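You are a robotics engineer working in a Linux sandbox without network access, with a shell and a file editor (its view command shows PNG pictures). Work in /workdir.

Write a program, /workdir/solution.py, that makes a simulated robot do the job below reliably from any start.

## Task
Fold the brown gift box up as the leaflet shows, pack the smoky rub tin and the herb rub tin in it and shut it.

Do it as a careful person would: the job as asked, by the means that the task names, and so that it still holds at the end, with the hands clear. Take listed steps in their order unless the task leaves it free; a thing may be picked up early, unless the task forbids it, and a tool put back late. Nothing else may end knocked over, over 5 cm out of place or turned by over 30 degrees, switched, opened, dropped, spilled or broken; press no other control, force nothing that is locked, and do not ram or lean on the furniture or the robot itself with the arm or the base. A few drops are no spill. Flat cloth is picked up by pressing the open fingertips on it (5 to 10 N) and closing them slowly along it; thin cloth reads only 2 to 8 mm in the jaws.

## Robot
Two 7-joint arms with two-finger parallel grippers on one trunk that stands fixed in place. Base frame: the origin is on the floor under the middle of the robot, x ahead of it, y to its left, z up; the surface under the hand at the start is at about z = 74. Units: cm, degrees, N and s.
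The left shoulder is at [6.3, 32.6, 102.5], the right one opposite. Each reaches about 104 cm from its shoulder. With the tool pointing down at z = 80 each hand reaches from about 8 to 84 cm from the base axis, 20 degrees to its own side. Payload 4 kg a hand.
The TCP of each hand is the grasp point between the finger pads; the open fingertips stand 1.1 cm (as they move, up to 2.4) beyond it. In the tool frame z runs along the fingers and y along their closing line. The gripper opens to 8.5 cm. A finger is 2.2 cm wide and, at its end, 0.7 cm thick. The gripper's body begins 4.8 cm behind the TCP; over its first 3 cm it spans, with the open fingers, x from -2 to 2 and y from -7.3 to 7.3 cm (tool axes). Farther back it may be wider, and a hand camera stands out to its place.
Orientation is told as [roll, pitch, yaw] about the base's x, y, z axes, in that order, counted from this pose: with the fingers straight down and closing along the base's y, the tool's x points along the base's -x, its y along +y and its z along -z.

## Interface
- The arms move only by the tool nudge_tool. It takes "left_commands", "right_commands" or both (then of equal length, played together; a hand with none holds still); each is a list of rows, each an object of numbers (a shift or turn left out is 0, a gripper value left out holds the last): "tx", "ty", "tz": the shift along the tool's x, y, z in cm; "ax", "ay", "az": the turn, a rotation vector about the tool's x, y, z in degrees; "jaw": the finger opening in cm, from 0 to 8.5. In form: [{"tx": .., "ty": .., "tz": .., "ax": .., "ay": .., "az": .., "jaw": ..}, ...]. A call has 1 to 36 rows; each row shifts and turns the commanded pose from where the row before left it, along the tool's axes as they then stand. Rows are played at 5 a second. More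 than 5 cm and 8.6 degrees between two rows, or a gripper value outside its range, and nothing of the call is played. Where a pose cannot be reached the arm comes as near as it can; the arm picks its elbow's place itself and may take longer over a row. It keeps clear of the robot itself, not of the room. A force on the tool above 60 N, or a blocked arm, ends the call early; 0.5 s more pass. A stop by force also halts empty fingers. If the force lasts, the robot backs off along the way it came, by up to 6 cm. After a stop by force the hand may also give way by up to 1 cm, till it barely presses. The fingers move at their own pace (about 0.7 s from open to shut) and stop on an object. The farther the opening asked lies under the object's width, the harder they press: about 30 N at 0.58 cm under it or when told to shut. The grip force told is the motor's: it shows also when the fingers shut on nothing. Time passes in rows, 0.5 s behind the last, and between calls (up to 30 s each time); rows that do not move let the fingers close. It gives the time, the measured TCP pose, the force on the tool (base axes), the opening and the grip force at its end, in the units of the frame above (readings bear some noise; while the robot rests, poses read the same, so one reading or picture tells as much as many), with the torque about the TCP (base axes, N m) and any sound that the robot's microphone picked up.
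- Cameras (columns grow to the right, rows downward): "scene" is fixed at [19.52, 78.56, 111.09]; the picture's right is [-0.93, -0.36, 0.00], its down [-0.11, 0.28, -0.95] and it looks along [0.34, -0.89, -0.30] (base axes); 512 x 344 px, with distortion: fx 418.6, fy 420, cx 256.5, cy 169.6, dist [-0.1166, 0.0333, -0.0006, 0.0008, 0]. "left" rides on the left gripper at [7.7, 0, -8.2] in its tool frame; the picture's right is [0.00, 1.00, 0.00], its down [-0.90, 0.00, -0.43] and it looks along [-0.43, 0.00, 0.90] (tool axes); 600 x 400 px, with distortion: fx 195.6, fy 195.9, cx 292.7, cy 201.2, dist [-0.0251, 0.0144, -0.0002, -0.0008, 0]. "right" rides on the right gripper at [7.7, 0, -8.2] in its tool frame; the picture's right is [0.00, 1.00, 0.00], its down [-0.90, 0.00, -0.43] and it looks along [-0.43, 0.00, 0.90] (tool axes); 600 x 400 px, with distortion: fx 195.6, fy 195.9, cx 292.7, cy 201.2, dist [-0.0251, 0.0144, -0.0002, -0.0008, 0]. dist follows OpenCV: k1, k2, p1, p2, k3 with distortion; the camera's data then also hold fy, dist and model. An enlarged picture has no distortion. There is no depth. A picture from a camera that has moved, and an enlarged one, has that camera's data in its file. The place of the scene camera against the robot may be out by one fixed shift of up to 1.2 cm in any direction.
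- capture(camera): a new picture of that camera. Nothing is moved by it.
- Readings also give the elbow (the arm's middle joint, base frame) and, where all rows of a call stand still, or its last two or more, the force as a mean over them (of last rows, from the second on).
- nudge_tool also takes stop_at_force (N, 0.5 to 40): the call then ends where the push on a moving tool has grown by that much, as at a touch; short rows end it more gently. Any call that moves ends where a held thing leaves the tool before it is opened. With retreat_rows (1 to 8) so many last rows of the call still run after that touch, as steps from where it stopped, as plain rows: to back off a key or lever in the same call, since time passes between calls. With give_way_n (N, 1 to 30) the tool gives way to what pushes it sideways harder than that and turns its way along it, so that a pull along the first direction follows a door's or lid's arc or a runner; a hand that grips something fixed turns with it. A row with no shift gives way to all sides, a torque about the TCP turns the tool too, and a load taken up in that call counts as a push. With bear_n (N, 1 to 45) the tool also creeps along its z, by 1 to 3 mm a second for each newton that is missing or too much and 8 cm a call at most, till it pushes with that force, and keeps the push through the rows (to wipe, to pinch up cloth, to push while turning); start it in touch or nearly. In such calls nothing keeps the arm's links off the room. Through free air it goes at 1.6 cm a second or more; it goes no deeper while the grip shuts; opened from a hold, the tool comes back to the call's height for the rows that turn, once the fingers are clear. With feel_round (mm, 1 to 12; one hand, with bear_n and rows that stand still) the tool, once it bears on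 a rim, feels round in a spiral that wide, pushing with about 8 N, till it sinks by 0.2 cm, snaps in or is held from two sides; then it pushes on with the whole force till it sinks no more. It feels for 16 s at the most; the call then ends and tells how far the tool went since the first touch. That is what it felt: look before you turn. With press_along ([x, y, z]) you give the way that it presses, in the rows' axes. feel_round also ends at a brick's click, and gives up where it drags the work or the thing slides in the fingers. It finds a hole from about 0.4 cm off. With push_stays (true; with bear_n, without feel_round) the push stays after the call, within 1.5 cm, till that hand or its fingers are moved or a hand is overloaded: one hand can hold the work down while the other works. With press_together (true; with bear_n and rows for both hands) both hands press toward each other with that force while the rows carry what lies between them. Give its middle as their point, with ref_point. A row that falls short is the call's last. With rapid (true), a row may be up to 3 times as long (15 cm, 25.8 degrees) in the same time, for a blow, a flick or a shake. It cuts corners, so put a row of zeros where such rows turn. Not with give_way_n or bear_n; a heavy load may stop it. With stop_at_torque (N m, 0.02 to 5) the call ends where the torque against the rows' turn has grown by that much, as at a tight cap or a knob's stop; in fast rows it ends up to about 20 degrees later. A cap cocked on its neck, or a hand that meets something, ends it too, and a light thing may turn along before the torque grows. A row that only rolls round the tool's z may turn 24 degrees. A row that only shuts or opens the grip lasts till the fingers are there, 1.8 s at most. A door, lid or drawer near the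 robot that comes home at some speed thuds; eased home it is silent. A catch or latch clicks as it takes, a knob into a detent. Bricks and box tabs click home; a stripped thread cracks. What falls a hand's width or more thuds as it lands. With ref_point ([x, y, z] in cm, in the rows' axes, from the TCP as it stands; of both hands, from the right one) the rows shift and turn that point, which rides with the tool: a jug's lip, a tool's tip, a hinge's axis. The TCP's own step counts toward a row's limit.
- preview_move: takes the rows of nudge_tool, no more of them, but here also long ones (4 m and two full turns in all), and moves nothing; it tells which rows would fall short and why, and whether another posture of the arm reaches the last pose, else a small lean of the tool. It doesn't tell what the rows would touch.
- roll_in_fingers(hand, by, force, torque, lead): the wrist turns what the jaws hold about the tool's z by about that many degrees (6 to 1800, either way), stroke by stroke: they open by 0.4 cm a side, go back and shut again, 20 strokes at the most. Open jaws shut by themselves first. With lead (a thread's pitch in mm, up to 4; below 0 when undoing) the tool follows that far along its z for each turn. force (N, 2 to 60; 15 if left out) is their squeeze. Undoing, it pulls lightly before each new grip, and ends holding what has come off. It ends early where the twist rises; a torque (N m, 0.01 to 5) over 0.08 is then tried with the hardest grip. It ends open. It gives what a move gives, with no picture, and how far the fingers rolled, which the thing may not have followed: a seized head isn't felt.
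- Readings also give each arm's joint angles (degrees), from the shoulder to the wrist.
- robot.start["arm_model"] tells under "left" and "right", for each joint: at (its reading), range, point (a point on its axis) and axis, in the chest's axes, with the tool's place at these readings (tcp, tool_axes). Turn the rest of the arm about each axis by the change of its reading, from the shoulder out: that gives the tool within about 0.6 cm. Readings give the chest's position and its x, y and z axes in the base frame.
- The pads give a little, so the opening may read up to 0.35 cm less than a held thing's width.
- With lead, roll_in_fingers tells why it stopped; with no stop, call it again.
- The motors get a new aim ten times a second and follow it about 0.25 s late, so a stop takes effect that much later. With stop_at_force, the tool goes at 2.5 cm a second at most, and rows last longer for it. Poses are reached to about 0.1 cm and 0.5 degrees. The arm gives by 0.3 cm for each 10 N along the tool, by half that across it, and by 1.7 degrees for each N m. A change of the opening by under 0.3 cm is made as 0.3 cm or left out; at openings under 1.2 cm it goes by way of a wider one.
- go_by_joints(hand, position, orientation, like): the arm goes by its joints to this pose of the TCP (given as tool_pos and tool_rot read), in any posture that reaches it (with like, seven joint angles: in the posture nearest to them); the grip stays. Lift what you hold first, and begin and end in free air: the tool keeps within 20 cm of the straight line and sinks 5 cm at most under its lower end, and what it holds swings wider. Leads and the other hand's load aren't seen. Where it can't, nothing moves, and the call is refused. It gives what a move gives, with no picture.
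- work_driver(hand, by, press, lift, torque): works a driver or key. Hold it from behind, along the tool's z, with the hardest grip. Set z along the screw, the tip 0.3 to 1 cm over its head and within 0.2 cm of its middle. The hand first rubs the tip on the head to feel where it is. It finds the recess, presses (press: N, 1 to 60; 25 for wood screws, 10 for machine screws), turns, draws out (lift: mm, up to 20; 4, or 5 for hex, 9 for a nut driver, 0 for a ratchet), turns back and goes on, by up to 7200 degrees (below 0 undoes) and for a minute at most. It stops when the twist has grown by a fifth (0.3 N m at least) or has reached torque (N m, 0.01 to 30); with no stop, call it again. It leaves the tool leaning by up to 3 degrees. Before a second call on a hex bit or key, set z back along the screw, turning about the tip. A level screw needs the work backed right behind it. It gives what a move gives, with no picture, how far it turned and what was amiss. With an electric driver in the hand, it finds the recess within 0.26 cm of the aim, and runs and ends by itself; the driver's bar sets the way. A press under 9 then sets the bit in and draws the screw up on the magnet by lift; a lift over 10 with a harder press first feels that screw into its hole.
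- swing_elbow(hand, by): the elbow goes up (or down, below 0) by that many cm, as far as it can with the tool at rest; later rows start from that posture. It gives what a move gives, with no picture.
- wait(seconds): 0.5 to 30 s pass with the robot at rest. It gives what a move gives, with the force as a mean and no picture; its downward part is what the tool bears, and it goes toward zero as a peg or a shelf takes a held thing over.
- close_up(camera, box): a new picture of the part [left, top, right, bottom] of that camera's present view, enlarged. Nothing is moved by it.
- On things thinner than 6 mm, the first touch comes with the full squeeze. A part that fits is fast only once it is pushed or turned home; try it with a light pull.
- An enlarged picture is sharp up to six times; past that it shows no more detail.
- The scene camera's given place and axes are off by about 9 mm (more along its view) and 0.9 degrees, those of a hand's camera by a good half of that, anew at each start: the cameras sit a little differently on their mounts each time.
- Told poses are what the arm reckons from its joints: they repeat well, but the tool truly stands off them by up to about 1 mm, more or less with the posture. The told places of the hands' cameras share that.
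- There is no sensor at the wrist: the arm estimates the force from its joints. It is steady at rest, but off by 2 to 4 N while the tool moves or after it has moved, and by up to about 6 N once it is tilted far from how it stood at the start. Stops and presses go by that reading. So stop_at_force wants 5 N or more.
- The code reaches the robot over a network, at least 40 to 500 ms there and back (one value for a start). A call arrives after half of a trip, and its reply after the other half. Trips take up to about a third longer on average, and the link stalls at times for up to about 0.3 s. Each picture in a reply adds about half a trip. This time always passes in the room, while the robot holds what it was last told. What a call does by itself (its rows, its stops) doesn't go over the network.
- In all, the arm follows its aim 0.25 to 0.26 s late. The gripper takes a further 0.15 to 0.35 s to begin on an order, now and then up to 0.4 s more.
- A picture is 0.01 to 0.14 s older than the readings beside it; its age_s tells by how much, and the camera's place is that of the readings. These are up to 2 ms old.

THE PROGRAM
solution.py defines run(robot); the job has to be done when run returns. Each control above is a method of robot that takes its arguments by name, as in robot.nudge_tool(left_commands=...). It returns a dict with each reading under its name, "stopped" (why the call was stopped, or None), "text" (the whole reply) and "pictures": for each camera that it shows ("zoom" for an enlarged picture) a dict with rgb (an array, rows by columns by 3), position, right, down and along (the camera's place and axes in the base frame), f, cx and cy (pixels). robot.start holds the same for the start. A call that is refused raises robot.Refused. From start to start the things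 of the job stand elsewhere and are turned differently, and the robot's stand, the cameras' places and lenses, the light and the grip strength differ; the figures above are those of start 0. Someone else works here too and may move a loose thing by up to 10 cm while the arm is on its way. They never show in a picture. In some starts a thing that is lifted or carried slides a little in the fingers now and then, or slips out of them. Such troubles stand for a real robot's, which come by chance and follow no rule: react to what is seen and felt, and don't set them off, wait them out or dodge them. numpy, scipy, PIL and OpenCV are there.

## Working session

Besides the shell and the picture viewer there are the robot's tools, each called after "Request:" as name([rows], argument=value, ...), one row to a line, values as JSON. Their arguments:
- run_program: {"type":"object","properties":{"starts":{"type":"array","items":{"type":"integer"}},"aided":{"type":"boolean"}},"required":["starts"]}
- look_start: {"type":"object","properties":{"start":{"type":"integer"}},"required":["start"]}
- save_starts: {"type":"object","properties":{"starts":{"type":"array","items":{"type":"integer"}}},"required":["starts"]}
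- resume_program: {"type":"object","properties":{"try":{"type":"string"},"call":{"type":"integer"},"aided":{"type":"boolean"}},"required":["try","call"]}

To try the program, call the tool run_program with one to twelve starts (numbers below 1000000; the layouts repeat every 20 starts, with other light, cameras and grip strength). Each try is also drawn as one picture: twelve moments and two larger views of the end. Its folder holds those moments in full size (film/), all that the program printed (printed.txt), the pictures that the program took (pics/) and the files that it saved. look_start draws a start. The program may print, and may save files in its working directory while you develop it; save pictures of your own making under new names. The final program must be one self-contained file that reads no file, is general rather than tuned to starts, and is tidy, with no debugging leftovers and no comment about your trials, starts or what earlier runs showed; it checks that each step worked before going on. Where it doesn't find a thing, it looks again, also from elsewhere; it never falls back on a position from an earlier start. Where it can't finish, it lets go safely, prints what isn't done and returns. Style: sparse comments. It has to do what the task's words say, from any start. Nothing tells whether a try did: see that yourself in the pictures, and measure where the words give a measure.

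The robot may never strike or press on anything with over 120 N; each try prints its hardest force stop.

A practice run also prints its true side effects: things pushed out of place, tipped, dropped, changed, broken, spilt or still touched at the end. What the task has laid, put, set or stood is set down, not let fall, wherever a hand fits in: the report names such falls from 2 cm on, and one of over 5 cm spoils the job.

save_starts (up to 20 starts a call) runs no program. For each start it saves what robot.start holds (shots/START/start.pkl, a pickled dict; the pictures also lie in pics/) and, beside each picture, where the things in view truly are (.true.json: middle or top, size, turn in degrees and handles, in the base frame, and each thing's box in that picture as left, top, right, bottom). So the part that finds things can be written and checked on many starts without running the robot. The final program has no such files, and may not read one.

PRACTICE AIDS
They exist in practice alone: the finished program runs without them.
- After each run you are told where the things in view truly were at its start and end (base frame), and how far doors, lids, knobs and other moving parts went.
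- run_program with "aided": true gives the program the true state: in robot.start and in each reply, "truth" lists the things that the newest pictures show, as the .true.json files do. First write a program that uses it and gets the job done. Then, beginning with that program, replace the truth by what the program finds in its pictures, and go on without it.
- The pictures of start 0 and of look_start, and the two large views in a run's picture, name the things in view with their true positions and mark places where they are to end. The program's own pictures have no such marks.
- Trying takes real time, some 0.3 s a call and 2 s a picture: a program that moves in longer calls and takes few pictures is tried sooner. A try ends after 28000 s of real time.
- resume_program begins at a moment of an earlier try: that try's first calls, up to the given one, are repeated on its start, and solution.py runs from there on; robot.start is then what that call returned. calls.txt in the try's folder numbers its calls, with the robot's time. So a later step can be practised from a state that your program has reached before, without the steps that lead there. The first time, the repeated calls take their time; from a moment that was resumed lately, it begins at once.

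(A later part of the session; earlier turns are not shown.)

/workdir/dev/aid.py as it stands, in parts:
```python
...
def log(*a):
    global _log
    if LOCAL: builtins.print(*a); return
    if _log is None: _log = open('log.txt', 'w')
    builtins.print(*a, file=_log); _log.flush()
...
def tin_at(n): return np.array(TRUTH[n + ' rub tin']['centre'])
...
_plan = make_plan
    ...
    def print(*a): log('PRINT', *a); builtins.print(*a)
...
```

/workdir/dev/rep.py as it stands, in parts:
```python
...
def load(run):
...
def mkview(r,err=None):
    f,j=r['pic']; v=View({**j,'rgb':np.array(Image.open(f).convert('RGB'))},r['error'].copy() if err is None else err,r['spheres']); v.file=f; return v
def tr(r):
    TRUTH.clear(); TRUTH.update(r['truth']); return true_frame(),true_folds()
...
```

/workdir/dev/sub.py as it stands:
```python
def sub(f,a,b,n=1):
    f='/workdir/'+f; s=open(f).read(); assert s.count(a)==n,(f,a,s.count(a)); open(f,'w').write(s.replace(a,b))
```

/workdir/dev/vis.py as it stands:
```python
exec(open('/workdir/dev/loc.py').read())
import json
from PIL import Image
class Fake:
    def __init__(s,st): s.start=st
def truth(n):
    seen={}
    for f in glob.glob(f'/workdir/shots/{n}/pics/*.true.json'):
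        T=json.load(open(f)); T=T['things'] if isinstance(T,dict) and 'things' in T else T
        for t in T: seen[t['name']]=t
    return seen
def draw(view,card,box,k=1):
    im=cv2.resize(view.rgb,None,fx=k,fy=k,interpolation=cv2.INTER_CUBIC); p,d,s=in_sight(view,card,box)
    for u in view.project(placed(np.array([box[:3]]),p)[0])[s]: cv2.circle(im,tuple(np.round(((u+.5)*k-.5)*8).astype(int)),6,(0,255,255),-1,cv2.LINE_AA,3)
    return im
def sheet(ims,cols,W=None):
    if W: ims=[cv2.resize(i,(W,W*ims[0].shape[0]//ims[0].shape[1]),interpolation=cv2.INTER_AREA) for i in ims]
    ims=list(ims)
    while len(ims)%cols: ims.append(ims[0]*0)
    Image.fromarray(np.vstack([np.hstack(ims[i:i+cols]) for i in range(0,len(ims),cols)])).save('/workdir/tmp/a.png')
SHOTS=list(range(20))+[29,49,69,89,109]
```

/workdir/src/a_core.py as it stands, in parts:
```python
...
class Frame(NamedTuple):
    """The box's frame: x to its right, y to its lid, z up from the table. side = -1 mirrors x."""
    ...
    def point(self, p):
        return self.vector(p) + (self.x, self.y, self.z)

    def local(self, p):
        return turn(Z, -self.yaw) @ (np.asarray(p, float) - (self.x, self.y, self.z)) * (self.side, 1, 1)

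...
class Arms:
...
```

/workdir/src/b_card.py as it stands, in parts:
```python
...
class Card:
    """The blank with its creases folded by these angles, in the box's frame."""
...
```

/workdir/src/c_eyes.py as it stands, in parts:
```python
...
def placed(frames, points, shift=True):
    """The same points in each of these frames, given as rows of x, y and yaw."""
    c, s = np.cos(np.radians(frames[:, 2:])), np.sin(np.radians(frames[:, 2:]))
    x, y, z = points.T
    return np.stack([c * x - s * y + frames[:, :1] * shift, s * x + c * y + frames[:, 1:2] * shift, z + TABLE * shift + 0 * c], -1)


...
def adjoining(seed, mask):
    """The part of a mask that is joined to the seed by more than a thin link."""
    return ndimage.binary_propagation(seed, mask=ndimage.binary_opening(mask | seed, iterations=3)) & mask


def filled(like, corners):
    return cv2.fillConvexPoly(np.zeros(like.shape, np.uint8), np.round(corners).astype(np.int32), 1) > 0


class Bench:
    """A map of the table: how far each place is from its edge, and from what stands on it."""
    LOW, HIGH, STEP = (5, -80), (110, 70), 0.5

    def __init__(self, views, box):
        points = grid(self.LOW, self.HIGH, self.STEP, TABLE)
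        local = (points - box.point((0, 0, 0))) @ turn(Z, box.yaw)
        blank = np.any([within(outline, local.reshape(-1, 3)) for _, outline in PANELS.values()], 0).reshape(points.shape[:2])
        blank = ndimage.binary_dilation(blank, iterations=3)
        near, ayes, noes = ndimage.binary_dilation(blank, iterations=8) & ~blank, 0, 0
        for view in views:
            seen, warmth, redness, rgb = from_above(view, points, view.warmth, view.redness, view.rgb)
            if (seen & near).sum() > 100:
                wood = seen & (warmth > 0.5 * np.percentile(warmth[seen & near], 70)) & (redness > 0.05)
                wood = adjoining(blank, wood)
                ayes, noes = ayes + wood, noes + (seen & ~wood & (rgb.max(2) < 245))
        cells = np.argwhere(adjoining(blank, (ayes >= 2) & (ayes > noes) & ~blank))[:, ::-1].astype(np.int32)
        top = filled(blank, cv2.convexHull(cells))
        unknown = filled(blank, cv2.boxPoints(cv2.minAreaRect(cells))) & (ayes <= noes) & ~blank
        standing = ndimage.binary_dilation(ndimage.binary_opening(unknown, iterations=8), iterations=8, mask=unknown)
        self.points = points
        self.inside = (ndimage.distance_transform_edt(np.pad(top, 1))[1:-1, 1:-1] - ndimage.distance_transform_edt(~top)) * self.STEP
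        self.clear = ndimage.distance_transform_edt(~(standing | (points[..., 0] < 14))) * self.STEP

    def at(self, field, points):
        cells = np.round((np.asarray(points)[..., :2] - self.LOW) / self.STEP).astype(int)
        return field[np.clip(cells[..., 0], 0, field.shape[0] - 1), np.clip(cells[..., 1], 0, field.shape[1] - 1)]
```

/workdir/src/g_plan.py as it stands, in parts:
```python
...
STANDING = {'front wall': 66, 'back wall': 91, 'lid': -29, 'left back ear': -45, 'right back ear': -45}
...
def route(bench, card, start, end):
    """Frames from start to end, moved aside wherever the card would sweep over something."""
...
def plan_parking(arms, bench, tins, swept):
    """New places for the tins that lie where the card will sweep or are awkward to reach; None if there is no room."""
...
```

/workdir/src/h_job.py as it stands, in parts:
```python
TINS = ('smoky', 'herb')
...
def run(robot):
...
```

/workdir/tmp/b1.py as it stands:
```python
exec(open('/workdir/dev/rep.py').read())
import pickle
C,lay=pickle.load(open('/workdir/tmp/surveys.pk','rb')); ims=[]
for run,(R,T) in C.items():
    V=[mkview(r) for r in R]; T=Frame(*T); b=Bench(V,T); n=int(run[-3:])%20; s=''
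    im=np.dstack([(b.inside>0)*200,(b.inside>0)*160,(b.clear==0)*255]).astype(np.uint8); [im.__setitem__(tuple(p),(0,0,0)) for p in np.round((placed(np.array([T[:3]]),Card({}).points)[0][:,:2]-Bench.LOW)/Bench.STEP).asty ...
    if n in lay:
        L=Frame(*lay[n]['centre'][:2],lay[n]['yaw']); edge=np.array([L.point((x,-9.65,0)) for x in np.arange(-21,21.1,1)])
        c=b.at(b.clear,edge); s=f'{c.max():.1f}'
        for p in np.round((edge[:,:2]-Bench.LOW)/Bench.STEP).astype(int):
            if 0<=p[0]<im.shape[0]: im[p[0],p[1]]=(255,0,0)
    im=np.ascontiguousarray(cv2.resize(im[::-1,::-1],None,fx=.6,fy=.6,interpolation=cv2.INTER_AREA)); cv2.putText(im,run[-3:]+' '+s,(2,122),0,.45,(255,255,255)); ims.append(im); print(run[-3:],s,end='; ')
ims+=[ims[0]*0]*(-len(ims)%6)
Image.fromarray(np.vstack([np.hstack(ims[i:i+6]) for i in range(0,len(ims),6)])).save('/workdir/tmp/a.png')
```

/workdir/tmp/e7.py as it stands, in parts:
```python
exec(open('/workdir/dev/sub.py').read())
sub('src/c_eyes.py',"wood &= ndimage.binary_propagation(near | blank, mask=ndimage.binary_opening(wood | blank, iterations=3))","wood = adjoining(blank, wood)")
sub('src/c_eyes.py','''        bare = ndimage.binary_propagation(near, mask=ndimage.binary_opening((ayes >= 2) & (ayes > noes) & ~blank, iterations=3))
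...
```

View /workdir/tmp/a.png

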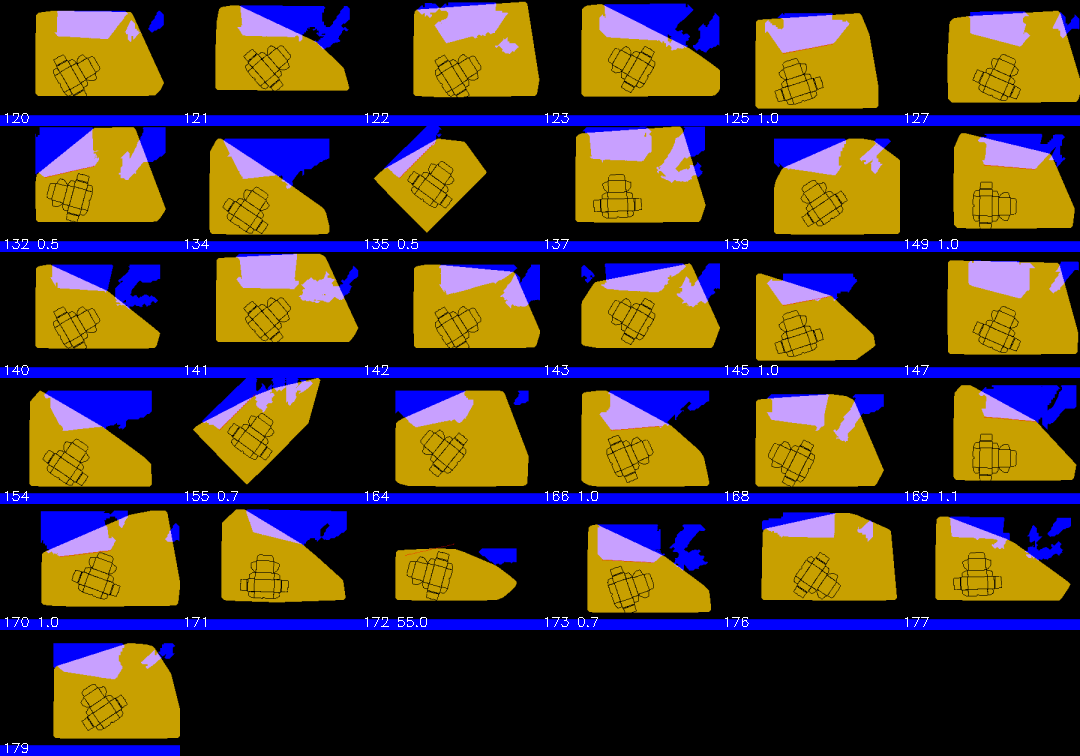

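```bash
cd /workdir; cat > tmp/e8.py <<'EOF'
exec(open('/workdir/dev/sub.py').read())
sub('src/c_eyes.py','''        cells = np.argwhere(adjoining(blank, (ayes >= 2) & (ayes > noes) & ~blank))[:, ::-1].astype(np.int32)
        top = filled(blank, cv2.convexHull(cells))
        unknown = filled(blank, cv2.boxPoints(cv2.minAreaRect(cells))) & (ayes <= noes) & ~blank
''','''        cells = np.argwhere(adjoining(blank, (ayes >= 2) & (ayes > noes) & ~blank))[:, ::-1].astype(np.int32)
        top = cv2.fillConvexPoly(np.zeros(blank.shape, np.uint8), cv2.convexHull(cells), 1) > 0
        unknown = (top | (points[..., 0] > 58)) & (ayes <= noes) & ~blank
''')
sub('src/c_eyes.py','''def filled(like, corners):
    return cv2.fillConvexPoly(np.zeros(like.shape, np.uint8), np.round(corners).astype(np.int32), 1) > 0


''','')
sub('src/c_eyes.py','''and from what stands on it."""''','''and from what stands on it or is far out and not seen to be bare."""''')
EOF
python3 tmp/e8.py; python3 tmp/b1.py; cat > tmp/b3.py <<'EOF'
exec(open('/workdir/dev/rep.py').read())
import pickle
from multiprocessing import Pool
C,lay=pickle.load(open('/workdir/tmp/surveys.pk','rb'))
class Rb: start=pickle.load(open('/workdir/shots/19/start.pkl','rb'))
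def one(run):
    R,T=C[run]; V=[mkview(r) for r in R]; T=Frame(*T); b=Bench(V,T); tr(R[5]); tins={n:tin_at(n)+(0,0,1.2) for n in TINS}; arms=Arms(Rb); t=time.process_time()
    try: p=_plan(arms,b,T,tins,[])
    except Failed: return run+' FAILED'
    pk=plan_parking(arms,b,tins,p.swept); n=int(run[-3:])%20; s=''
    if n in lay:
        L=Frame(*lay[n]['centre'][:2],lay[n]['yaw']); edge=np.array([L.point((x,-9.65,0)) for x in np.arange(-21,21.1,1)])
        pts=np.concatenate([placed(np.array([f[:3] for f in route(b,c,f0,f1)[1:]]),c.points).reshape(-1,3) for c,f0,f1 in ((Card({'front wall':70}),T,p.back),(Card(STANDING),p.back,p.sides))])
        q=np.array([L.local(x) for x in pts[::3]]); q=q[np.abs(q[:,0])<22]; s=f'gap {(-9.65-q[:,1]).min():.1f}'
    return ' '.join(map(str,[run[-3:],p.handle.hand[0],p.bearing,*[np.round(f[:2]).astype(int) for f in p[3:6]],p.closer[0],{k[0]:np.round(v[:2]).astype(int).tolist() for k,v in pk.items()},s,f'{time.process_time()-t:.0f}s']))
cv2.setNumThreads(1)
with Pool(2) as p: print(*p.map(one,sorted(C,key=lambda k:int(k[-3:])%20),1),sep='\n')
EOF
export OMP_NUM_THREADS=1; python3 tmp/b3.py
```

```text
120 ; 121 ; 122 ; 123 ; 125 1.0; 127 ; 132 0.5; 134 ; 135 0.5; 137 ; 139 ; 149 1.0; 140 ; 141 ; 142 ; 143 ; 145 1.0; 147 ; 154 ; 155 0.7; 164 ; 166 1.0; 168 ; 169 1.1; 170 1.0; 171 ; 172 0.5; 173 0.7; 176 ; 177 ; 179 ; 120 l 30 [44  4] [48 -2] [ 46 -21] r {'s': [59, 32], 'h': [59, -27]}  2s
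140 l 30 [44  4] [48 -2] [ 46 -21] r {'s': [59, 32], 'h': [43, -44]}  2s
121 l 30 [46  6] [48 -2] [ 46 -21] r {'s': [59, 31], 'h': [59, -31]}  4s
141 l 30 [46  6] [48 -2] [ 46 -21] r {'s': [59, 31], 'h': [59, -32]}  4s
122 l 30 [42  2] [ 50 -12] [ 46 -21] r {'s': [35, 15], 'h': [57, -53]}  4s
142 l 30 [42  2] [ 50 -12] [ 46 -21] r {'s': [35, 15], 'h': [55, -54]}  4s
123 r -30 [44 -4] [48 -2] [ 46 -21] r {'s': [59, 25], 'h': [37, -43]}  3s
143 r -30 [44 -4] [48 -2] [ 46 -21] r {'s': [59, 25], 'h': [37, -43]}  3s
164 r -30 [44 -4] [48 -2] [ 46 -21] r {'s': [59, 32]}  2s
125 r -30 [44 -4] [48 -2] [ 46 -21] r {'s': [59, 27]} gap 4.6 2s
145 r -30 [44 -4] [48 -2] [ 46 -21] r {'s': [59, 27]} gap 4.6 2s
166 l 30 [44  4] [48 -2] [ 46 -21] r {'s': [33, 19], 'h': [36, -43]} gap 2.0 3s
127 l 30 [44  4] [48 -2] [ 46 -21] r {'s': [65, 21], 'h': [37, -43]}  3s
147 l 30 [44  4] [48 -2] [ 46 -21] r {'s': [67, 20], 'h': [37, -43]}  3s
168 r -15 [44 -4] [48 -2] [ 46 -21] r {'h': [33, -19]}  3s
149 l 15 [44  4] [48 -2] [ 46 -21] r {'s': [33, 16]} gap 13.6 3s
169 l 15 [44  4] [48 -2] [ 46 -21] r {'s': [33, 16]} gap 13.6 3s
170 l 30 [44  4] [48 -2] [ 46 -21] r {'s': [59, 25], 'h': [37, -43]} gap 1.5 4s
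171 l 30 [44  4] [48 -2] [ 46 -21] r {'s': [59, 25]}  2s
132 r -30 [ 44 -14] [ 50 -12] [ 46 -21] r {'h': [35, -44]} gap 4.5 6s
172 r -30 [ 44 -14] [ 50 -12] [ 46 -21] r {'h': [35, -44]} gap 5.4 5s
173 l 15 [40  4] [48 -2] [46 17] l {'s': [33, 17], 'h': [35, -44]} gap 1.6 3s
134 r -45 [44 -4] [48 -2] [46 21] l {'s': [59, 30], 'h': [33, -18]}  2s
154 r -45 [44 -4] [48 -2] [ 46 -21] r {'s': [59, 30], 'h': [33, -18]}  3s
135 l 30 [44  6] [48  2] [46 21] l {} gap 6.9 7s
155 l 30 [44  6] [48  2] [46 21] l {} gap 6.9 7s
176 l 60 [44  4] [48 -2] [ 46 -21] r {'s': [59, 26], 'h': [37, -43]}  5s
137 r -30 [44 -4] [48 -2] [ 46 -21] r {'s': [59, 32], 'h': [59, -27]}  4s
177 r -30 [44 -4] [48 -2] [ 46 -21] r {'s': [59, 32], 'h': [59, -27]}  4s
139 l 60 [44  4] [48 -2] [ 46 -21] r {'s': [33, 19], 'h': [35, -44]}  2s
179 l 60 [44  4] [48 -2] [ 46 -21] r {'s': [33, 19], 'h': [35, -44]}  2s
```

```bash
cd /workdir; cat > dev/stat.py <<'EOF'
"""One line a try: the true angles at telling moments."""
import sys,re
for d in sys.argv[1:]:
    A={}; out=[]; L=open(d+'/log.txt').read().split('\n'); pushes=0; prev=''; fmax=0
    for l in L:
        w=l.split()
        if not w: continue
        if w[0] in ('==','PRINT','END','STOP','KEY','TEXT','tin','check','swing','plan','errors'):
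            if w[0]=='PRINT': out.append('<'+l[6:60]+'>')
            if w[0]=='STOP' and 'left the tool' not in l: out.append('<'+l[15:75]+'>')
            continue
        before=dict(A); A.update({k:int(v) for k,v in re.findall(r'\b([A-Z]+)=(-?\d+)',l)})
        for f in re.findall(r':F(-?\d+),(-?\d+),(-?\d+)',l): fmax=max(fmax,sum(int(x)**2 for x in f)**.5)
        t=w[0]
        if t.startswith('liftfronwall') and int(t[12:])%7 in (2,4): out.append(('F'+str(max([abs(int(x)) for f in re.findall(r':F(-?\d+),(-?\d+)',l) for x in f],default='?'))) if int(t[12:])%7==2 else f"FW{A.get('FW')}")
        if t=='foldbackwall3' and prev=='foldbackwall2' and A.get('BW',0)<110: out.append(f"BW{A.get('BW')}")
        if t=='foldear4': out.append('/'.join(str(A[k]) for k in A if k.endswith('E') and before.get(k)!=A[k]))
        if t=='rollinnewall1': out.append(f"|BW{A.get('BW')}")
        if t.startswith('lockinnewall'): pushes=int(t[12:])
        if prev.startswith('lockinnewall') and not t.startswith('lockinnewall'): out.append(f"p{pushes-4}{'c' if 'click' in l else ' NOCLICK'}")
        if t=='foldwing2': out.append('W'+'/'.join(str(A[k]) for k in ('LLW','RLW') if before.get(k)!=A.get(k)))
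        if t=='bendtuck4': out.append(f"L{A.get('L')} T{A.get('TF')}")
        prev=t
    print(d[-3:],*out,f'max{fmax:.0f}N')
EOF
python3 dev/stat.py runs/040_start1{64,66,68,69,70,71,72,73,76,77}; sed -n '/bendtuck1/,$p' runs/040_start177/log.txt | cut -c1-150
```

```text
164 F14 FW52 BW93 91 92 95 93 |BW81 p2c |BW88 p2c W89 W85 L24 T51 max40N
166 F17 FW58 BW92 94 93 95 94 |BW84 p1c |BW88 p1c W88 W88 L24 T52 max39N
168 F17 FW58 BW92 92 92 90 96 |BW83 p1c |BW88 p2c W90 W88 L24 T52 max39N
169 F21 FW62 BW92 90 96 91 92 |BW81 p2c |BW88 p2c W88 W88 L24 T51 max38N
170 F13 FW52 BW92 92 95 93 93 |BW81 p1c |BW88 p1c W88 W88 L25 T51 max41N
171 F34 FW38 <Trying again: the card is not in the left hand> F16 FW51 BW92 94 92 91 94 |BW82 p2c |BW88 p1c W89 W89 L25 T51 max40N
172 F18 FW57 BW91 90 96 98 93 |BW82 p1c |BW88 p1c W90 W89 L25 T51 max41N
173 F19 FW61 BW92 91 94 94 92 |BW80 p1c |BW88 p2c W88 W87 L25 T51 max42N
176 F12 FW59 BW92 94 97 91 93 |BW81 p2c |BW88 p1c W89 W86 L23 T52 max38N
177 F15 FW51 BW92 92 96 98 92 |BW84 p1c |BW88 p1c W89 W88 L25 T51 max35N
bendtuck1 885s L=-28 TF=113 
bendtuck2 891s L=58 TF=27 box(46.4,-20.5,-0.1) -45 t0 
bendtuck3 895s L=25 TF=51 R:w3.01 
bendtuck4 896s  
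== look q0.60 2cpu 904s err -0.04 0.23 -0.5 
   swing left True [ -3  31 -40  90  -9  50  65] [-22  76 -69 121 179  21 -21] tuck_in
tuckin1 923s  
tuckin2 931s L=52 TF=89 box(46.8,-20.3,-0.1) -46 t0 R:w4.51 
tuckin3 933s L=57 TF=114 L:F0,5,3 R:w4.61 
tuckin4 935s L=61 
tuckin5 938s L=91 TF=88 box(46.1,-20.8,-0.1) -44 t0 
tuckin6 940s  R:F0,-1,-1 w4.48 
tuckin7 941s  L:F-3,0,5 
   swing left True [-33  69 -86 124 132  16  16] [  2  29 -31  90 -16  52  71] look
== look q0.70 2cpu 958s err 0.06 0.15 -0.5 T=101/88 BAD
END LIW=98 LWT=81 LBE=90 LOW=90 RIW=99 RWT=80 ROW=90 LLW=89 RFE=89 LFE=89 RBE=90 BW=91 FW=89 RLW=89 L=91 TF=88 box(46.1,-20.8,-0.1) -44 t0
```

```bash
cd /workdir; for s in 164 173 170; do grep "^lockinnewall" runs/040_start$s/log.txt | cut -c1-130; echo; done; grep -A12 "^lockinnewall2" runs/039_start154/log.txt | grep "^lock" | cut -c1-130
```

```text
lockinnewall1 470s RIW=64 R:w2.74 
lockinnewall2 473s RFE=90 RWT=71 RIW=109 box(47.8,-2.7,0.5) -91 t2 R:F0,-4,-11 w0.97 e0.6 
lockinnewall3 475s RWT=76 RIW=104 box(47.8,-2.4,-0.1) -91 t0 R:F-7,-7,27 e1.2 
lockinnewall4 477s RWT=85 RIW=95 BW=88 R:F-5,-6,19 e1.0 click
lockinnewall5 479s box(47.6,-2.7,0.0) -91 t0 R:F-1,1,0 w2.95 click
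lockinnewall6 481s  click
lockinnewall1 547s LIW=56 L:w2.77 
lockinnewall2 550s LWT=69 LIW=111 LFE=90 box(47.9,-2.3,0.5) -92 t3 L:F2,0,-13 w1.01 R:e0.9 
lockinnewall3 552s LWT=71 box(47.9,-2.6,-0.1) -92 t0 L:F-4,6,23 e1.3 
lockinnewall4 553s LWT=82 LIW=98 L:F-7,8,33 e1.8 R:F0,1,9 click
lockinnewall5 556s LIW=96 L:F0,-1,0 w3.02 click
lockinnewall6 558s  click

lockinnewall1 480s RIW=67 R:w2.71 
lockinnewall2 484s RBE=90 RFE=90 RWT=69 RIW=111 box(47.9,-2.3,0.5) -92 t3 R:F0,-4,-5 w0.99 
lockinnewall3 486s RWT=80 RIW=101 box(47.9,-2.0,-0.1) -91 t0 R:F-5,-8,17 e1.1 click
lockinnewall4 489s BW=88 R:F-1,-1,-4 w2.97 click
lockinnewall5 490s  L:F-1,-3,12 click
lockinnewall1 557s LIW=59 L:w2.71 R:e0.6 
lockinnewall2 560s LFE=90 LIW=111 LWT=69 box(48.1,-1.9,0.5) -92 t3 L:F-1,0,-12 w0.99 e0.7 R:e0.9 
lockinnewall3 562s LIW=100 LWT=80 box(48.1,-2.2,-0.1) -93 t0 L:F-5,4,25 e0.9 R:e0.6 
lockinnewall4 564s LIW=97 LWT=84 L:e0.9 R:e0.6 click
lockinnewall5 566s  L:F0,0,2 w2.97 click
lockinnewall6 568s  click

lockinnewall1 564s RIW=65 RWT=90 R:w2.80 
lockinnewall2 567s RBE=90 RIW=110 RWT=70 RFE=90 box(48.2,-2.1,0.5) -90 t3 R:F2,-2,-10 w1.00 
lockinnewall3 570s RIW=100 RWT=81 BW=88 box(48.2,-1.9,-0.1) -89 t0 R:F-2,-7,20 e0.9 click
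lockinnewall4 572s  R:F0,-2,1 w3.04 click
lockinnewall5 574s  click
lockinnewall1 648s LIW=59 L:w2.72 
lockinnewall2 651s LIW=109 LWT=70 LBE=90 LFE=90 box(48.4,-1.6,0.5) -89 t3 L:F1,1,-12 w1.04 e0.9 R:e0.9 
lockinnewall3 654s LIW=100 LWT=81 box(48.3,-1.9,-0.1) -90 t0 L:F-2,5,18 R:e0.6 click
lockinnewall4 656s  L:F1,1,-1 w2.96 e0.6 click
lockinnewall5 658s  L:e0.7 click

lockinnewall2 626s RWT=68 RIW=112 RFE=90 box(50.5,-4.9,0.6) -77 t3 L:F-2,-1,16 e0.8 R:F1,-2,-14 w0.96 e0.6 
lockinnewall3 629s box(50.5,-4.6,0.0) -77 t1 R:F1,-4,15 e1.1 
lockinnewall4 630s RWT=72 RIW=108 R:F-7,-9,31 e1.7 
lockinnewall5 631s RWT=82 RIW=99 L:F-1,-3,10 R:F-8,-8,37 e2.0 click
lockinnewall6 635s BW=88 RIW=96 box(50.3,-4.9,0.0) -77 t0 R:F0,-1,1 w3.04 click
lockinnewall7 636s  click
lockinnewall2 714s LIW=110 LWT=70 LFE=90 LBE=90 box(50.4,-4.5,0.5) -77 t3 L:F-2,-2,-11 w0.99 R:F2,-1,12 e0.8 
lockinnewall3 716s LIW=108 LWT=72 box(50.5,-4.7,-0.1) -77 t0 L:F-5,2,23 e1.2 
lockinnewall4 718s LIW=100 LWT=81 L:F-6,6,33 e1.8 click
lockinnewall5 720s LIW=97 L:F0,-2,1 w3.04 click
lockinnewall6 722s  click
```

```bash
cd /workdir && ls src dev && wc -l src/*.py && cat src/e_sides.py
```

```text
dev:
aid.py
at.sh
dry.py
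e1.py
e2.py
e3.py
e4.py
e5.py
ev.py
fake.py
ik.py
lib.py
loc.py
mk.sh
over.py
rep.py
resume.py
sheet.py
show.sh
sim.py
sim_old.py
smoke.py
st1.py
st2.py
st3.py
st4.py
stat.py
sub.py
vis.py
x1.py
x2.py
x3.py
x4.py
x5.py
x6.py
y1.py

src:
a_core.py
b_card.py
c_eyes.py
d_moves.py
e_sides.py
f_lid.py
g_plan.py
h_job.py
  310 src/a_core.py
   83 src/b_card.py
  258 src/c_eyes.py
  139 src/d_moves.py
  101 src/e_sides.py
  155 src/f_lid.py
  162 src/g_plan.py
  393 src/h_job.py
 1601 total


def side_holder(hand):
    """The handle that leans away from the side at which this hand works."""
    return Handle(OTHER[hand], -X, -2.6, 2.2, -28)


def press_handle(arms, box, handle, *angles):
    arms.go(handle.hand, *[handle.pose(box, angle).but(-Z * 0.5) for angle in angles])


def fold_ear(arms, hand, box, end):
    """The back ears stand bent outward by the overfold, and their wall gives way to the push. Returns False if the ear is caught."""
    start, last, give = (-45, 163, 8) if end == BACK else (0, 158, 0)

    def finger(angle, step=EASY, gap=0.0):
        wall = 90 + give * min(0, cos(angle))
        point = on_wall(EAR_X + 3.6 * cos(angle), 1.5, wall, 3.6 * sin(angle), end)
        normal = X * sin(angle) - inward(wall, end) * cos(angle)
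        slants = ((54, 45, 45, 30), (19, 19, 5, -15), (25, 35, 35, 35)) if end == BACK else ((45, 45, 45, 30), (-6, -6, -2, 5), (35,) * 4)
        x, y, roll = (np.interp(angle, (-40, 0, 60, 150), slant) for slant in slants)
        return touching(box, point + normal * gap, normal, lean(x, y), turn(lean(x, y), roll * box.side) @ -Y, step)

    first, way = finger(start).but(box.vector(Y * end * 2.4)), [*range(start, last - 5, 20), last]
    arms.travel(hand, first.backed(9, step=FAST), 10)
    arms.go(hand, first)
    if not arms.go(hand, *[finger(angle, SLOW) for angle in way if angle < 70], stop_at_force=12):
        arms.go(hand, arms.aim[hand].backed(8, step=EASY))
        return False
    arms.go(hand, *[finger(angle, SLOW) for angle in way if angle >= 70])
    arms.wait(8)
    arms.go(hand, *[finger(angle) for angle in range(last - 20, 60, -20)], finger(70, gap=1.0), finger(70, FAST, 1.0).backed(8))
    return True


def wedge(box, x, z, step=FAST):
    return box.pose((x, -1.0, z), lean(56, -8), -X, 0, step)


def raise_side(arms, hand, box, handle, rigid, y=-1.0):
    """The handle tips the blank so that the fingers get under the side flap, which they then lift.
    The front wall leans out meanwhile, or the flap would jam under its ear."""
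    def finger(reach, angle, tilt, roll=0, step=EASY):
        point = (SIDE_X + reach * cos(angle), y, CARD / 2 + reach * sin(angle))
        up = lean(tilt, -14)
        return touching(box, point, (sin(angle), 0, -cos(angle)), up, turn(up, -roll) @ -X, step)

    front = 85 if rigid else 78
    level = handle.pose(box, front)
    M, pivot = turn(box.vector(Y) * box.side, -11), box.point((-SIDE_X, 0, 0))
    tipped = level._replace(tip=pivot + M @ (level.tip - pivot) + Z * 0.2, R=M @ level.R)
    arms.travel(hand, wedge(box, 24, 8), 12)
    arms.move({handle.hand: [level, tipped], hand: [wedge(box, 22.5, 1.25, EASY)]})
    arms.go(hand, wedge(box, 17.8, 1.25, SLOW))
    press_handle(arms, box, handle, front)
    arms.go(hand, finger(9.2, 22, 56), finger(8.8, 40, 56), finger(6, 55, 56), finger(4.5, 72, 52))
    press_handle(arms, box, handle, 90)
    arms.go(hand, finger(4.5, 92, 45, 0, SLOW), finger(4.5, 88, 45, 45), finger(4.5, 88, 45, 90), finger(8.5, 91, 40, 90))


def rolling(box, angle, step=SLOW, y=-1.0):
    """One finger keeps the outer wall up while the other one holds the inner wall at this angle to it."""
    strip, reach, tilt = min(85, angle * 0.78), np.interp(angle, [90, 145], [3.4, 4.3]), np.interp(angle, [0, 90, 160], [35, 25, 0])
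    hinge = np.array([SIDE_X - 0.69 * sin(strip), y, 5.66 + 0.69 * cos(strip)])
    normal, across = np.array([cos(angle), 0, sin(angle)]), np.array([cos(tilt), 0, -sin(tilt)])
    point = hinge + reach * np.array([-sin(angle), 0, cos(angle)]) + normal * CARD / 2 + across * PAD * (across @ normal > 0)
    jaw = (SIDE_X + CARD / 2 + 0.1 - point[0]) / cos(tilt) if angle >= 90 else np.interp(angle, [0, 90], [2, 4.9])
    up = np.array([sin(tilt), 0, cos(tilt)]) * cos(14) - Y * sin(14)
    return box.pose(point + across * jaw / 2, up, np.cross(up, across), jaw, step)


def catch_side(arms, hand, box):
    """A side that has sprung back half rolled is stood up again by one finger, while the other one passes over it."""
    def jaws(x, z, step=SLOW):
        up, across = np.array([sin(48), 0, cos(48)]) * cos(14) - Y * sin(14), np.array([cos(48), 0, -sin(48)])
        return box.pose(np.array([x, -1.0, z]) - across * 2.75, up, np.cross(up, across), 5.5, step)

    arms.travel(hand, jaws(18.5, 3.4, FAST).backed(8), 14)
    arms.go(hand, jaws(18.5, 3.4, EASY), jaws(12, 3.4), jaws(SIDE_X + 0.4, 3.8))


def roll_inner_wall(arms, hand, box, start):
    arms.go(hand, rolling(box, start, EASY), *[rolling(box, angle) for angle in range(start, 91, 15)])
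    arms.go(hand, *[rolling(box, angle, CREEP) for angle in range(100, 151, 10)])


def lock_inner_wall(arms, hand, box):
    """The jaws rise as they close, which eases the tab over the floor; then they draw it down into its slot."""
    def jaws(z, jaw, step):
        return box.pose((8.0, -1.0, z), lean(0, -14), Y, jaw, step)

    near, arms.heard = rolling(box, 158, CREEP), ''
    arms.go(hand, near, near)
    arms.go(hand, jaws(2.4, 0.55, 0.2), jaws(3.3, 0.55, 0.15))
    for depth in (0.7, 0.0, -0.6):
        arms.go(hand, jaws(depth, 0.55, CREEP))
        if 'click' in arms.heard:
            break
    arms.go(hand, jaws(1.6, 0.55, CREEP), *[jaws(1.6, 3, EASY)] * 2)
    arms.go(hand, jaws(1.6, 3, EASY).backed(8))
    return 'click' in arms.heard
```

```bash
cd /workdir && cat src/h_job.py
```

```text
TINS = ('smoky', 'herb')
TRIES = 4


def lookout(hand, target, jaw, yaw=90, tilt=30, distance=39):
    """The pose in which a hand's camera sees this point clear of the fingers."""
    R = turn(Z, -SIDE[hand] * yaw) @ DOWN @ turn(Y, tilt)
    return Pose(target + R @ (distance * sin(6) - 7.7, 0, 8.2 + finger_length(jaw) - distance), R, jaw)


class Eyes:
    def __init__(self, arms):
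        self.arms = arms
        self.errors = {hand: np.zeros(6) for hand in HANDS}

    def view(self, hand, reply=None):
        reply = reply or self.arms.robot.capture(camera=hand)
        return View(reply['pictures'][hand], self.errors[hand], self.arms.spheres())

    def look(self, target, yaw=90, tilt=30, apart=0):
        """Both hands' views of a point. The hand that is more in the other's way moves first; one that is held up goes again."""
        arms = self.arms
        turns = sorted(HANDS, key=lambda one: SIDE[one] * (target[1] - arms.aim[one].tip[1]))
        for hand in itertools.islice(turns, TRIES):
            try:
                arms.travel(hand, lookout(hand, target - Y * SIDE[hand] * apart, arms.aim[hand].jaw, yaw, tilt), 24, 50)
            except Failed:
                turns.append(hand)
        return [self.view(hand) for hand in HANDS]

    def look_again(self, target, count):
        return self.look(target, *((90, 30, 0), (200, 0, 15), (130, 20, 5))[count % 3])


class Job:
    def __init__(self, robot):
        self.arms = Arms(robot)
        self.eyes = Eyes(self.arms)
        self.box = self.bench = self.plan = None
        self.views, self.lifts, self.folds, self.tins, self.locked = [], [], {}, {}, set()

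    def survey(self):
        """Finds the flat blank. Its views from all round also tell how the cameras sit on their mounts."""
        card, errors = Card({}), list(self.eyes.errors.values())
        anywhere = lambda views: search(views, card, Frame(48, 0, 0), 27.5, 180, True)
        views = [self.eyes.view(hand, self.arms.robot.start) for hand in HANDS]
        box = anywhere(views)
        for count in range(TRIES):
            target = np.clip(box.point((0, 5, 0)), (36, -25, 0), (58, 25, TABLE))
            views += self.eyes.look_again(target, 1 + count // 2) + self.eyes.look(target)
            for error in errors:
                error[:] = 0
            box = fit(views[-4:], anywhere(views[-1:] if count % 2 else views[-2:]), {}, errors=errors, reaches=(12, 9, 6, 4, 3))
            kept = [view for view in views if match([view], card, best_frame([view], card, box, 1, 2)) > 0.3]
            box = fit(kept, box, {}, errors=errors, reaches=(6, 4, 3, 2, 1.5))
            if all(match([view], card, box) > 0.35 for view in views[-4:]):
                self.box, self.views, self.bench = box, kept, Bench(kept, box)
                return
        raise Failed('the blank is not to be seen')

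    def look(self, *outcomes):
        """Finds the box anew, and the angles of the creases that a step may have changed."""
        for count in range(TRIES):
            views = self.eyes.look_again(self.box.point((0, 3, 1)), count)
            box, folds, quality = locate(views, self.box, self.folds, outcomes or [{}])
            if quality > 0.35:
                self.box, self.folds, self.views = box, folds, views
                return
        raise Failed('the box is not to be seen')

    def tin_near(self, views, name, reach):
        place = find_tin(views, name, self.tins[name][:2], (reach, reach))
        if place is not None and self.in_box(place):
            place = find_tin(views, name, place[:2], (2, 2), TABLE + CARD)
        return place

    def other_tin(self, name):
        return self.tins[TINS[1 - TINS.index(name)]]

    def in_box(self, place):
        return bool(self.locked) and bool((np.abs(self.box.local(place)[:2]) < (SIDE_X, HALF_DEPTH)).all())

    def seek_tin(self, name, views=()):
        """Finds a tin anywhere on the table, in these views or in new ones."""
        near = np.clip(self.tins.get(name, self.box)[:2], (38, -24), (56, 18))
        looks = (self.eyes.look(np.array([*target, TABLE])) for target in (near, (45, 18), (45, -24), (56, 0), (38, 0)))
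        for seen in itertools.chain([views] if views else [], looks):
            place = find_tin(seen, name)
            if place is not None:
                self.tins[name] = place
                return
        raise Failed(f'the {name} rub tin is not to be seen')

    def stand_aside(self, hand):
        self.arms.travel(hand, aside(hand, self.box, self.arms.aim[hand].jaw), 14, 50)

    def let_go(self):
        """Hands that are still low open and draw back; a tin is first lowered on to what is under it."""
        arms = self.arms
        for hand in HANDS:
            if holds_tin(arms, hand) and arms.reading[hand + '_grasp_force'] > 10:
                here = arms.aim[hand]
                arms.go(hand, here.but(Z * (TABLE + 0.6 - here.tip[2]), step=SLOW), stop_at_force=8)
            if arms.aim[hand].tip[2] < TABLE + 20 and arms.width(hand) > 0.1 and arms.reading[hand + '_grasp_force'] > 10:
                free = arms.measured(hand, min(arms.width(hand) + 2, OPEN))
                arms.go(hand, free, free, free)
                arms.go(hand, free.backed(7, step=EASY))

    def see_to(self, done, step, *outcomes):
        """Takes a step and looks at its outcome, until it is done."""
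        for _ in range(TRIES):
            if done():
                return
            try:
                step()
            except (Failed, self.arms.robot.Refused) as trouble:
                print(f'Trying again: {trouble}')
                self.let_go()
            self.look(*outcomes)
        if not done():
            raise Failed('it did not work in several tries')

    def pick_tin(self, name, goal):
        """Looks on the way down, as the tin may have been moved."""
        arms, hand = self.arms, tin_hand(self.tins, name)
        self.stand_aside(OTHER[hand])
        for _ in range(TRIES):
            tongs = Tongs(hand) if self.in_box(goal) else tongs_for(arms, hand, self.tins[name], goal)
            jaw, heights = (6.2, (13, 8.5)) if self.in_box(self.tins[name]) else (8, (13, 5))
            arms.travel(hand, tongs.pose(self.tins[name], heights[0], jaw), heights[0])
            for height in heights:
                arms.go(hand, *[tongs.pose(self.tins[name], height, jaw)] * 2)
                place = self.tin_near([self.eyes.view(hand)], name, 12)
                if place is None:
                    self.seek_tin(name)
                    raise Failed(f'the {name} rub tin is not where it was')
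                moved, self.tins[name] = math.dist(place[:2], self.tins[name][:2]) > 1.5, place
                if moved:
                    break
            else:
                take_tin(arms, tongs, place, jaw)
                return tongs
        raise Failed(f'the {name} rub tin keeps moving')

    def move_tin(self, name, goal):
        arms, tongs = self.arms, self.pick_tin(name, goal)
        points = placed(np.array([self.box[:3]]), Card(self.folds).points)[0]
        things, start = np.array([*points[points[:, 2] < TABLE + 6], self.other_tin(name)]), self.tins[name]
        detour = round_the_lid(self.box, start) if self.in_box(goal) and not self.in_box(start) else []
        for waypoints in tin_way(tongs, [start, *detour, goal], things):
            if holds_tin(arms, tongs.hand):
                arms.go(tongs.hand, *waypoints)
        if not holds_tin(arms, tongs.hand):
            raise Failed(f'the {name} rub tin is not in the fingers')
        self.tins[name] = goal
        set_tin(arms, tongs, goal, *((0.4, 5.7) if self.in_box(goal) else (0, 8)))

    def follow_tins(self):
        for name in TINS:
            place = self.tin_near(self.views, name, 13)
            if place is not None:
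                self.tins[name] = place
            elif self.in_box(self.tins[name]):
                self.seek_tin(name, self.views)

    def parking(self):
        self.follow_tins()
        return plan_parking(self.arms, self.bench, self.tins, self.plan.swept) or {}

    def park_tin(self):
        self.move_tin(*next(iter(self.parking().items())))

    def clear_table(self):
        self.see_to(lambda: not self.parking(), self.park_tin)

    def check_place(self):
        """A last look before a hand goes down, as the box may have been moved."""
        views, card = [self.eyes.view(hand) for hand in HANDS], Card(self.folds)
        near = best_frame(views, card, self.box)
        if match(views, card, near) < 0.3 or not close(near, self.box, 0.8, 3):
            raise Failed('the box has been moved')

    def hold(self, handle):
        angle = self.folds['front wall']
        self.arms.travel(handle.hand, over_handle(self.box, handle, angle), 24)
        self.check_place()
        take_handle(self.arms, self.box, handle, angle)
        self.check_grip(handle.hand)

    def check_grip(self, hand):
        if not 0.1 < self.arms.width(hand) < 0.7:
            raise Failed(f'the card is not in the {hand} hand')

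    def lift_front(self):
        arms, first = self.arms, self.box
        self.plan = make_plan(arms, self.bench, first, self.tins, self.lifts)
        self.clear_table()
        if not close(first, self.box, 2, 5):
            raise Failed('the blank has been moved')
        box, (handle, bearing, camera) = self.box, self.plan[:3]
        self.lifts.append((handle.hand, bearing, camera))
        for hand in HANDS:
            self.stand_aside(hand)
        arms.travel(handle.hand, edge_pusher(box, handle, 0, -1.2, 3, FAST))
        arms.travel(OTHER[handle.hand], anchor(box, handle, bearing, camera, 3))
        self.check_place()
        lift_front_wall(arms, box, handle, bearing, camera)
        self.stand_aside(OTHER[handle.hand])
        self.check_grip(handle.hand)
        self.folds['front wall'] = 70

    def handle_angle(self):
        return max(self.folds['front wall'], 72)

    def carry_to(self, goal):
        """The hand has the front wall."""
        handle = self.plan.handle
        carry(self.arms, handle, route(self.bench, Card(self.folds), self.box, goal), self.handle_angle())
        self.check_grip(handle.hand)
        self.box = goal

    def fold_front(self):
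        if self.folds.get('front wall', 0) < 35:
            self.lift_front()
        else:
            self.stand_aside(OTHER[self.plan.handle.hand])
            self.hold(self.plan.handle)
        self.carry_to(self.plan.back)
        overfold(self.arms, self.box, self.plan.handle)
        drop_handle(self.arms, self.box, self.plan.handle)

    def shift(self, goal):
        self.stand_aside(OTHER[self.plan.handle.hand])
        self.hold(self.plan.handle)
        self.carry_to(goal)
        drop_handle(self.arms, self.box, self.plan.handle, self.handle_angle())

    def bring(self, goal, step):
        self.see_to(lambda: close(self.box, goal, 3, 8), lambda: step(goal))

    def fold_back(self):
        arms, handle = self.arms, self.plan.handle
        self.bring(self.plan.back, self.shift)
        self.stand_aside(OTHER[handle.hand])
        self.hold(handle)
        wall = self.folds.get('back wall', 0)
        lid = wall + self.folds.get('lid', 0)
        height = lid_grip(self.box, 0, wall, lid).tip[2] - TABLE
        if height < 5:
            clamp_flat_lid(arms, self.box, handle, height)
        else:
            clamp_raised_lid(arms, self.box, handle, wall, lid)
        for hand in HANDS:
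            self.check_grip(hand)
        fold_back_wall(arms, self.box, handle, wall)
        drop_handle(arms, self.box, handle)

    def hold_down(self, hand):
        """The other hand holds the front wall upright and the floor down, so that this one can work at its side."""
        self.clear_table()
        self.bring(self.plan.sides, self.shift)
        box, handle, angle = self.box.of(hand), side_holder(hand), self.folds['front wall']
        self.arms.travel(handle.hand, over_handle(box, handle, angle), 24)
        self.check_place()
        take_handle(self.arms, box, handle, angle)
        self.check_grip(handle.hand)
        press_handle(self.arms, box, handle, 90)
        return box, handle

    def ears_out(self, hand):
        return [end for end, name in ((BACK, 'back'), (FRONT, 'front')) if self.folds.get(f'{hand} {name} ear', 0) < 60]

    def fold_ears(self, hand):
        box, handle = self.hold_down(hand)
        # A back wall that leans in jams its ear on the side flap. Till an ear props it up, the holding hand leans on it.
        unpropped = all(len(self.ears_out(one)) == 2 for one in HANDS)
        for end in self.ears_out(hand):
            press_handle(self.arms, box, handle, *((100, 112, 123) if unpropped and end == BACK else (90,)))
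            if not fold_ear(self.arms, hand, box, end):
                break
        press_handle(self.arms, box, handle, 90)
        drop_handle(self.arms, box, handle, 76)

    def side_up(self, hand):
        return self.folds.get(f'{hand} outer wall', 0) >= 82

    def fold_side(self, hand):
        """A side that stays up without a click of its tab is pressed home once more."""
        self.locked.discard(hand)
        box, handle = self.hold_down(hand)
        half_rolled = self.folds.get(f'{hand} wall top', 0) + self.folds.get(f'{hand} inner wall', 0) > 45
        if half_rolled:
            catch_side(self.arms, hand, box)
        else:
            raise_side(self.arms, hand, box, handle, self.side_up(OTHER[hand]))
        roll_inner_wall(self.arms, hand, box, 90 if half_rolled else 0)
        if lock_inner_wall(self.arms, hand, box) or self.side_up(hand):
            self.locked.add(hand)
        drop_handle(self.arms, box, handle, 88)

    def tin_spot(self, name):
        """Where a tin belongs: at the end of the box that the other one leaves free."""
        other = self.other_tin(name)
        side = -np.sign(self.box.local(other)[0]) if self.in_box(other) else SIDE[tin_hand(self.tins, name)]
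        return self.box.point((2.9 * side, 0.2, 0))

    def packed(self, name):
        self.follow_tins()
        return self.in_box(self.tins[name]) and self.box.local(self.tins[name])[0] * np.sign(self.box.local(self.tin_spot(name))[0]) > 2.4

    def pack(self, name):
        self.move_tin(name, self.tin_spot(name))

    def lid_angle(self):
        return self.folds['lid'] + 1.6 * (self.folds['back wall'] - 90)

    def hold_lid(self, hand):
        self.arms.travel(hand, over_lid(self.box.of(hand), self.lid_angle()), 26)
        self.check_place()
        take_lid(self.arms, hand, self.box, self.lid_angle())
        self.check_grip(hand)

    def bend_wing(self, hand):
        self.hold_lid(OTHER[hand])
        fold_wing(self.arms, hand, self.box)
        drop_lid(self.arms, OTHER[hand], self.box, -18)

    def shift_by_lid(self, goal):
        hand = self.plan.closer
        self.stand_aside(OTHER[hand])
        self.hold_lid(hand)
        carry_by_lid(self.arms, hand, route(self.bench, Card(self.folds), self.box, goal))
        self.check_grip(hand)
        self.box = goal
        drop_lid_upward(self.arms, hand, goal)

    def fold_tuck(self):
        hand = self.plan.closer
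        self.stand_aside(OTHER[hand])
        self.arms.travel(hand, over_tuck(self.box.of(hand), self.lid_angle()), 26)
        self.check_place()
        take_tuck(self.arms, hand, self.box, self.lid_angle())
        self.check_grip(hand)
        bend_tuck(self.arms, hand, self.box)

    def shut(self):
        self.stand_aside(self.plan.closer)
        tuck_in(self.arms, self.plan.closer, self.box)

    def steps(self):
        """Does the job, and names each part of it before it begins."""
        folded = lambda name, least: lambda: self.folds.get(name, 0) >= least
        yield 'finding the blank and the tins'
        self.survey()
        for name in TINS:
            self.seek_tin(name, self.views)
        yield 'folding the front wall'
        self.see_to(folded('front wall', 55), self.fold_front, {'front wall': 66})
        yield 'folding the back wall'
        self.see_to(folded('back wall', 83), self.fold_back, STANDING)
        for hand in HANDS:
            yield f'folding the {hand} ears'
            self.see_to(lambda: not self.ears_out(hand), lambda: self.fold_ears(hand), at_side(hand, EARS_IN))
        for hand in HANDS[::-1]:
            yield f'locking the {hand} side wall'
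            self.see_to(lambda: hand in self.locked and self.side_up(hand), lambda: self.fold_side(hand),
                        {**at_side(hand, LOCKED), 'front wall': 86, 'back wall': 89}, *[at_side(hand, sprung) for sprung in SPRUNG])
            self.folds.update(at_side(hand, LOCKED))
        for name in TINS:
            yield f'packing the {name} rub tin'
            self.see_to(lambda: self.packed(name), lambda: self.pack(name))
        for hand in (self.plan.closer, OTHER[self.plan.closer]):
            yield f'folding the {hand} wing'
            self.see_to(folded(f'{hand} wing', 76), lambda: self.bend_wing(hand), {'lid': -24, f'{hand} wing': 87})
        yield 'bending the tuck'
        self.bring(self.plan.closing, self.shift_by_lid)
        self.see_to(folded('tuck', 35), self.fold_tuck, {'lid': 25, 'tuck': 51})
        yield 'shutting the lid'
        self.see_to(folded('lid', 84), self.shut, {'lid': 90, 'tuck': 88})


def run(robot):
    job, part = Job(robot), None
    try:
        for part in job.steps():
            pass
    except (Failed, robot.Refused) as trouble:
        print(f'Not done, from {part} on: {trouble}')
        job.let_go()
        for hand in HANDS:
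            job.arms.rise(hand, 24)
```

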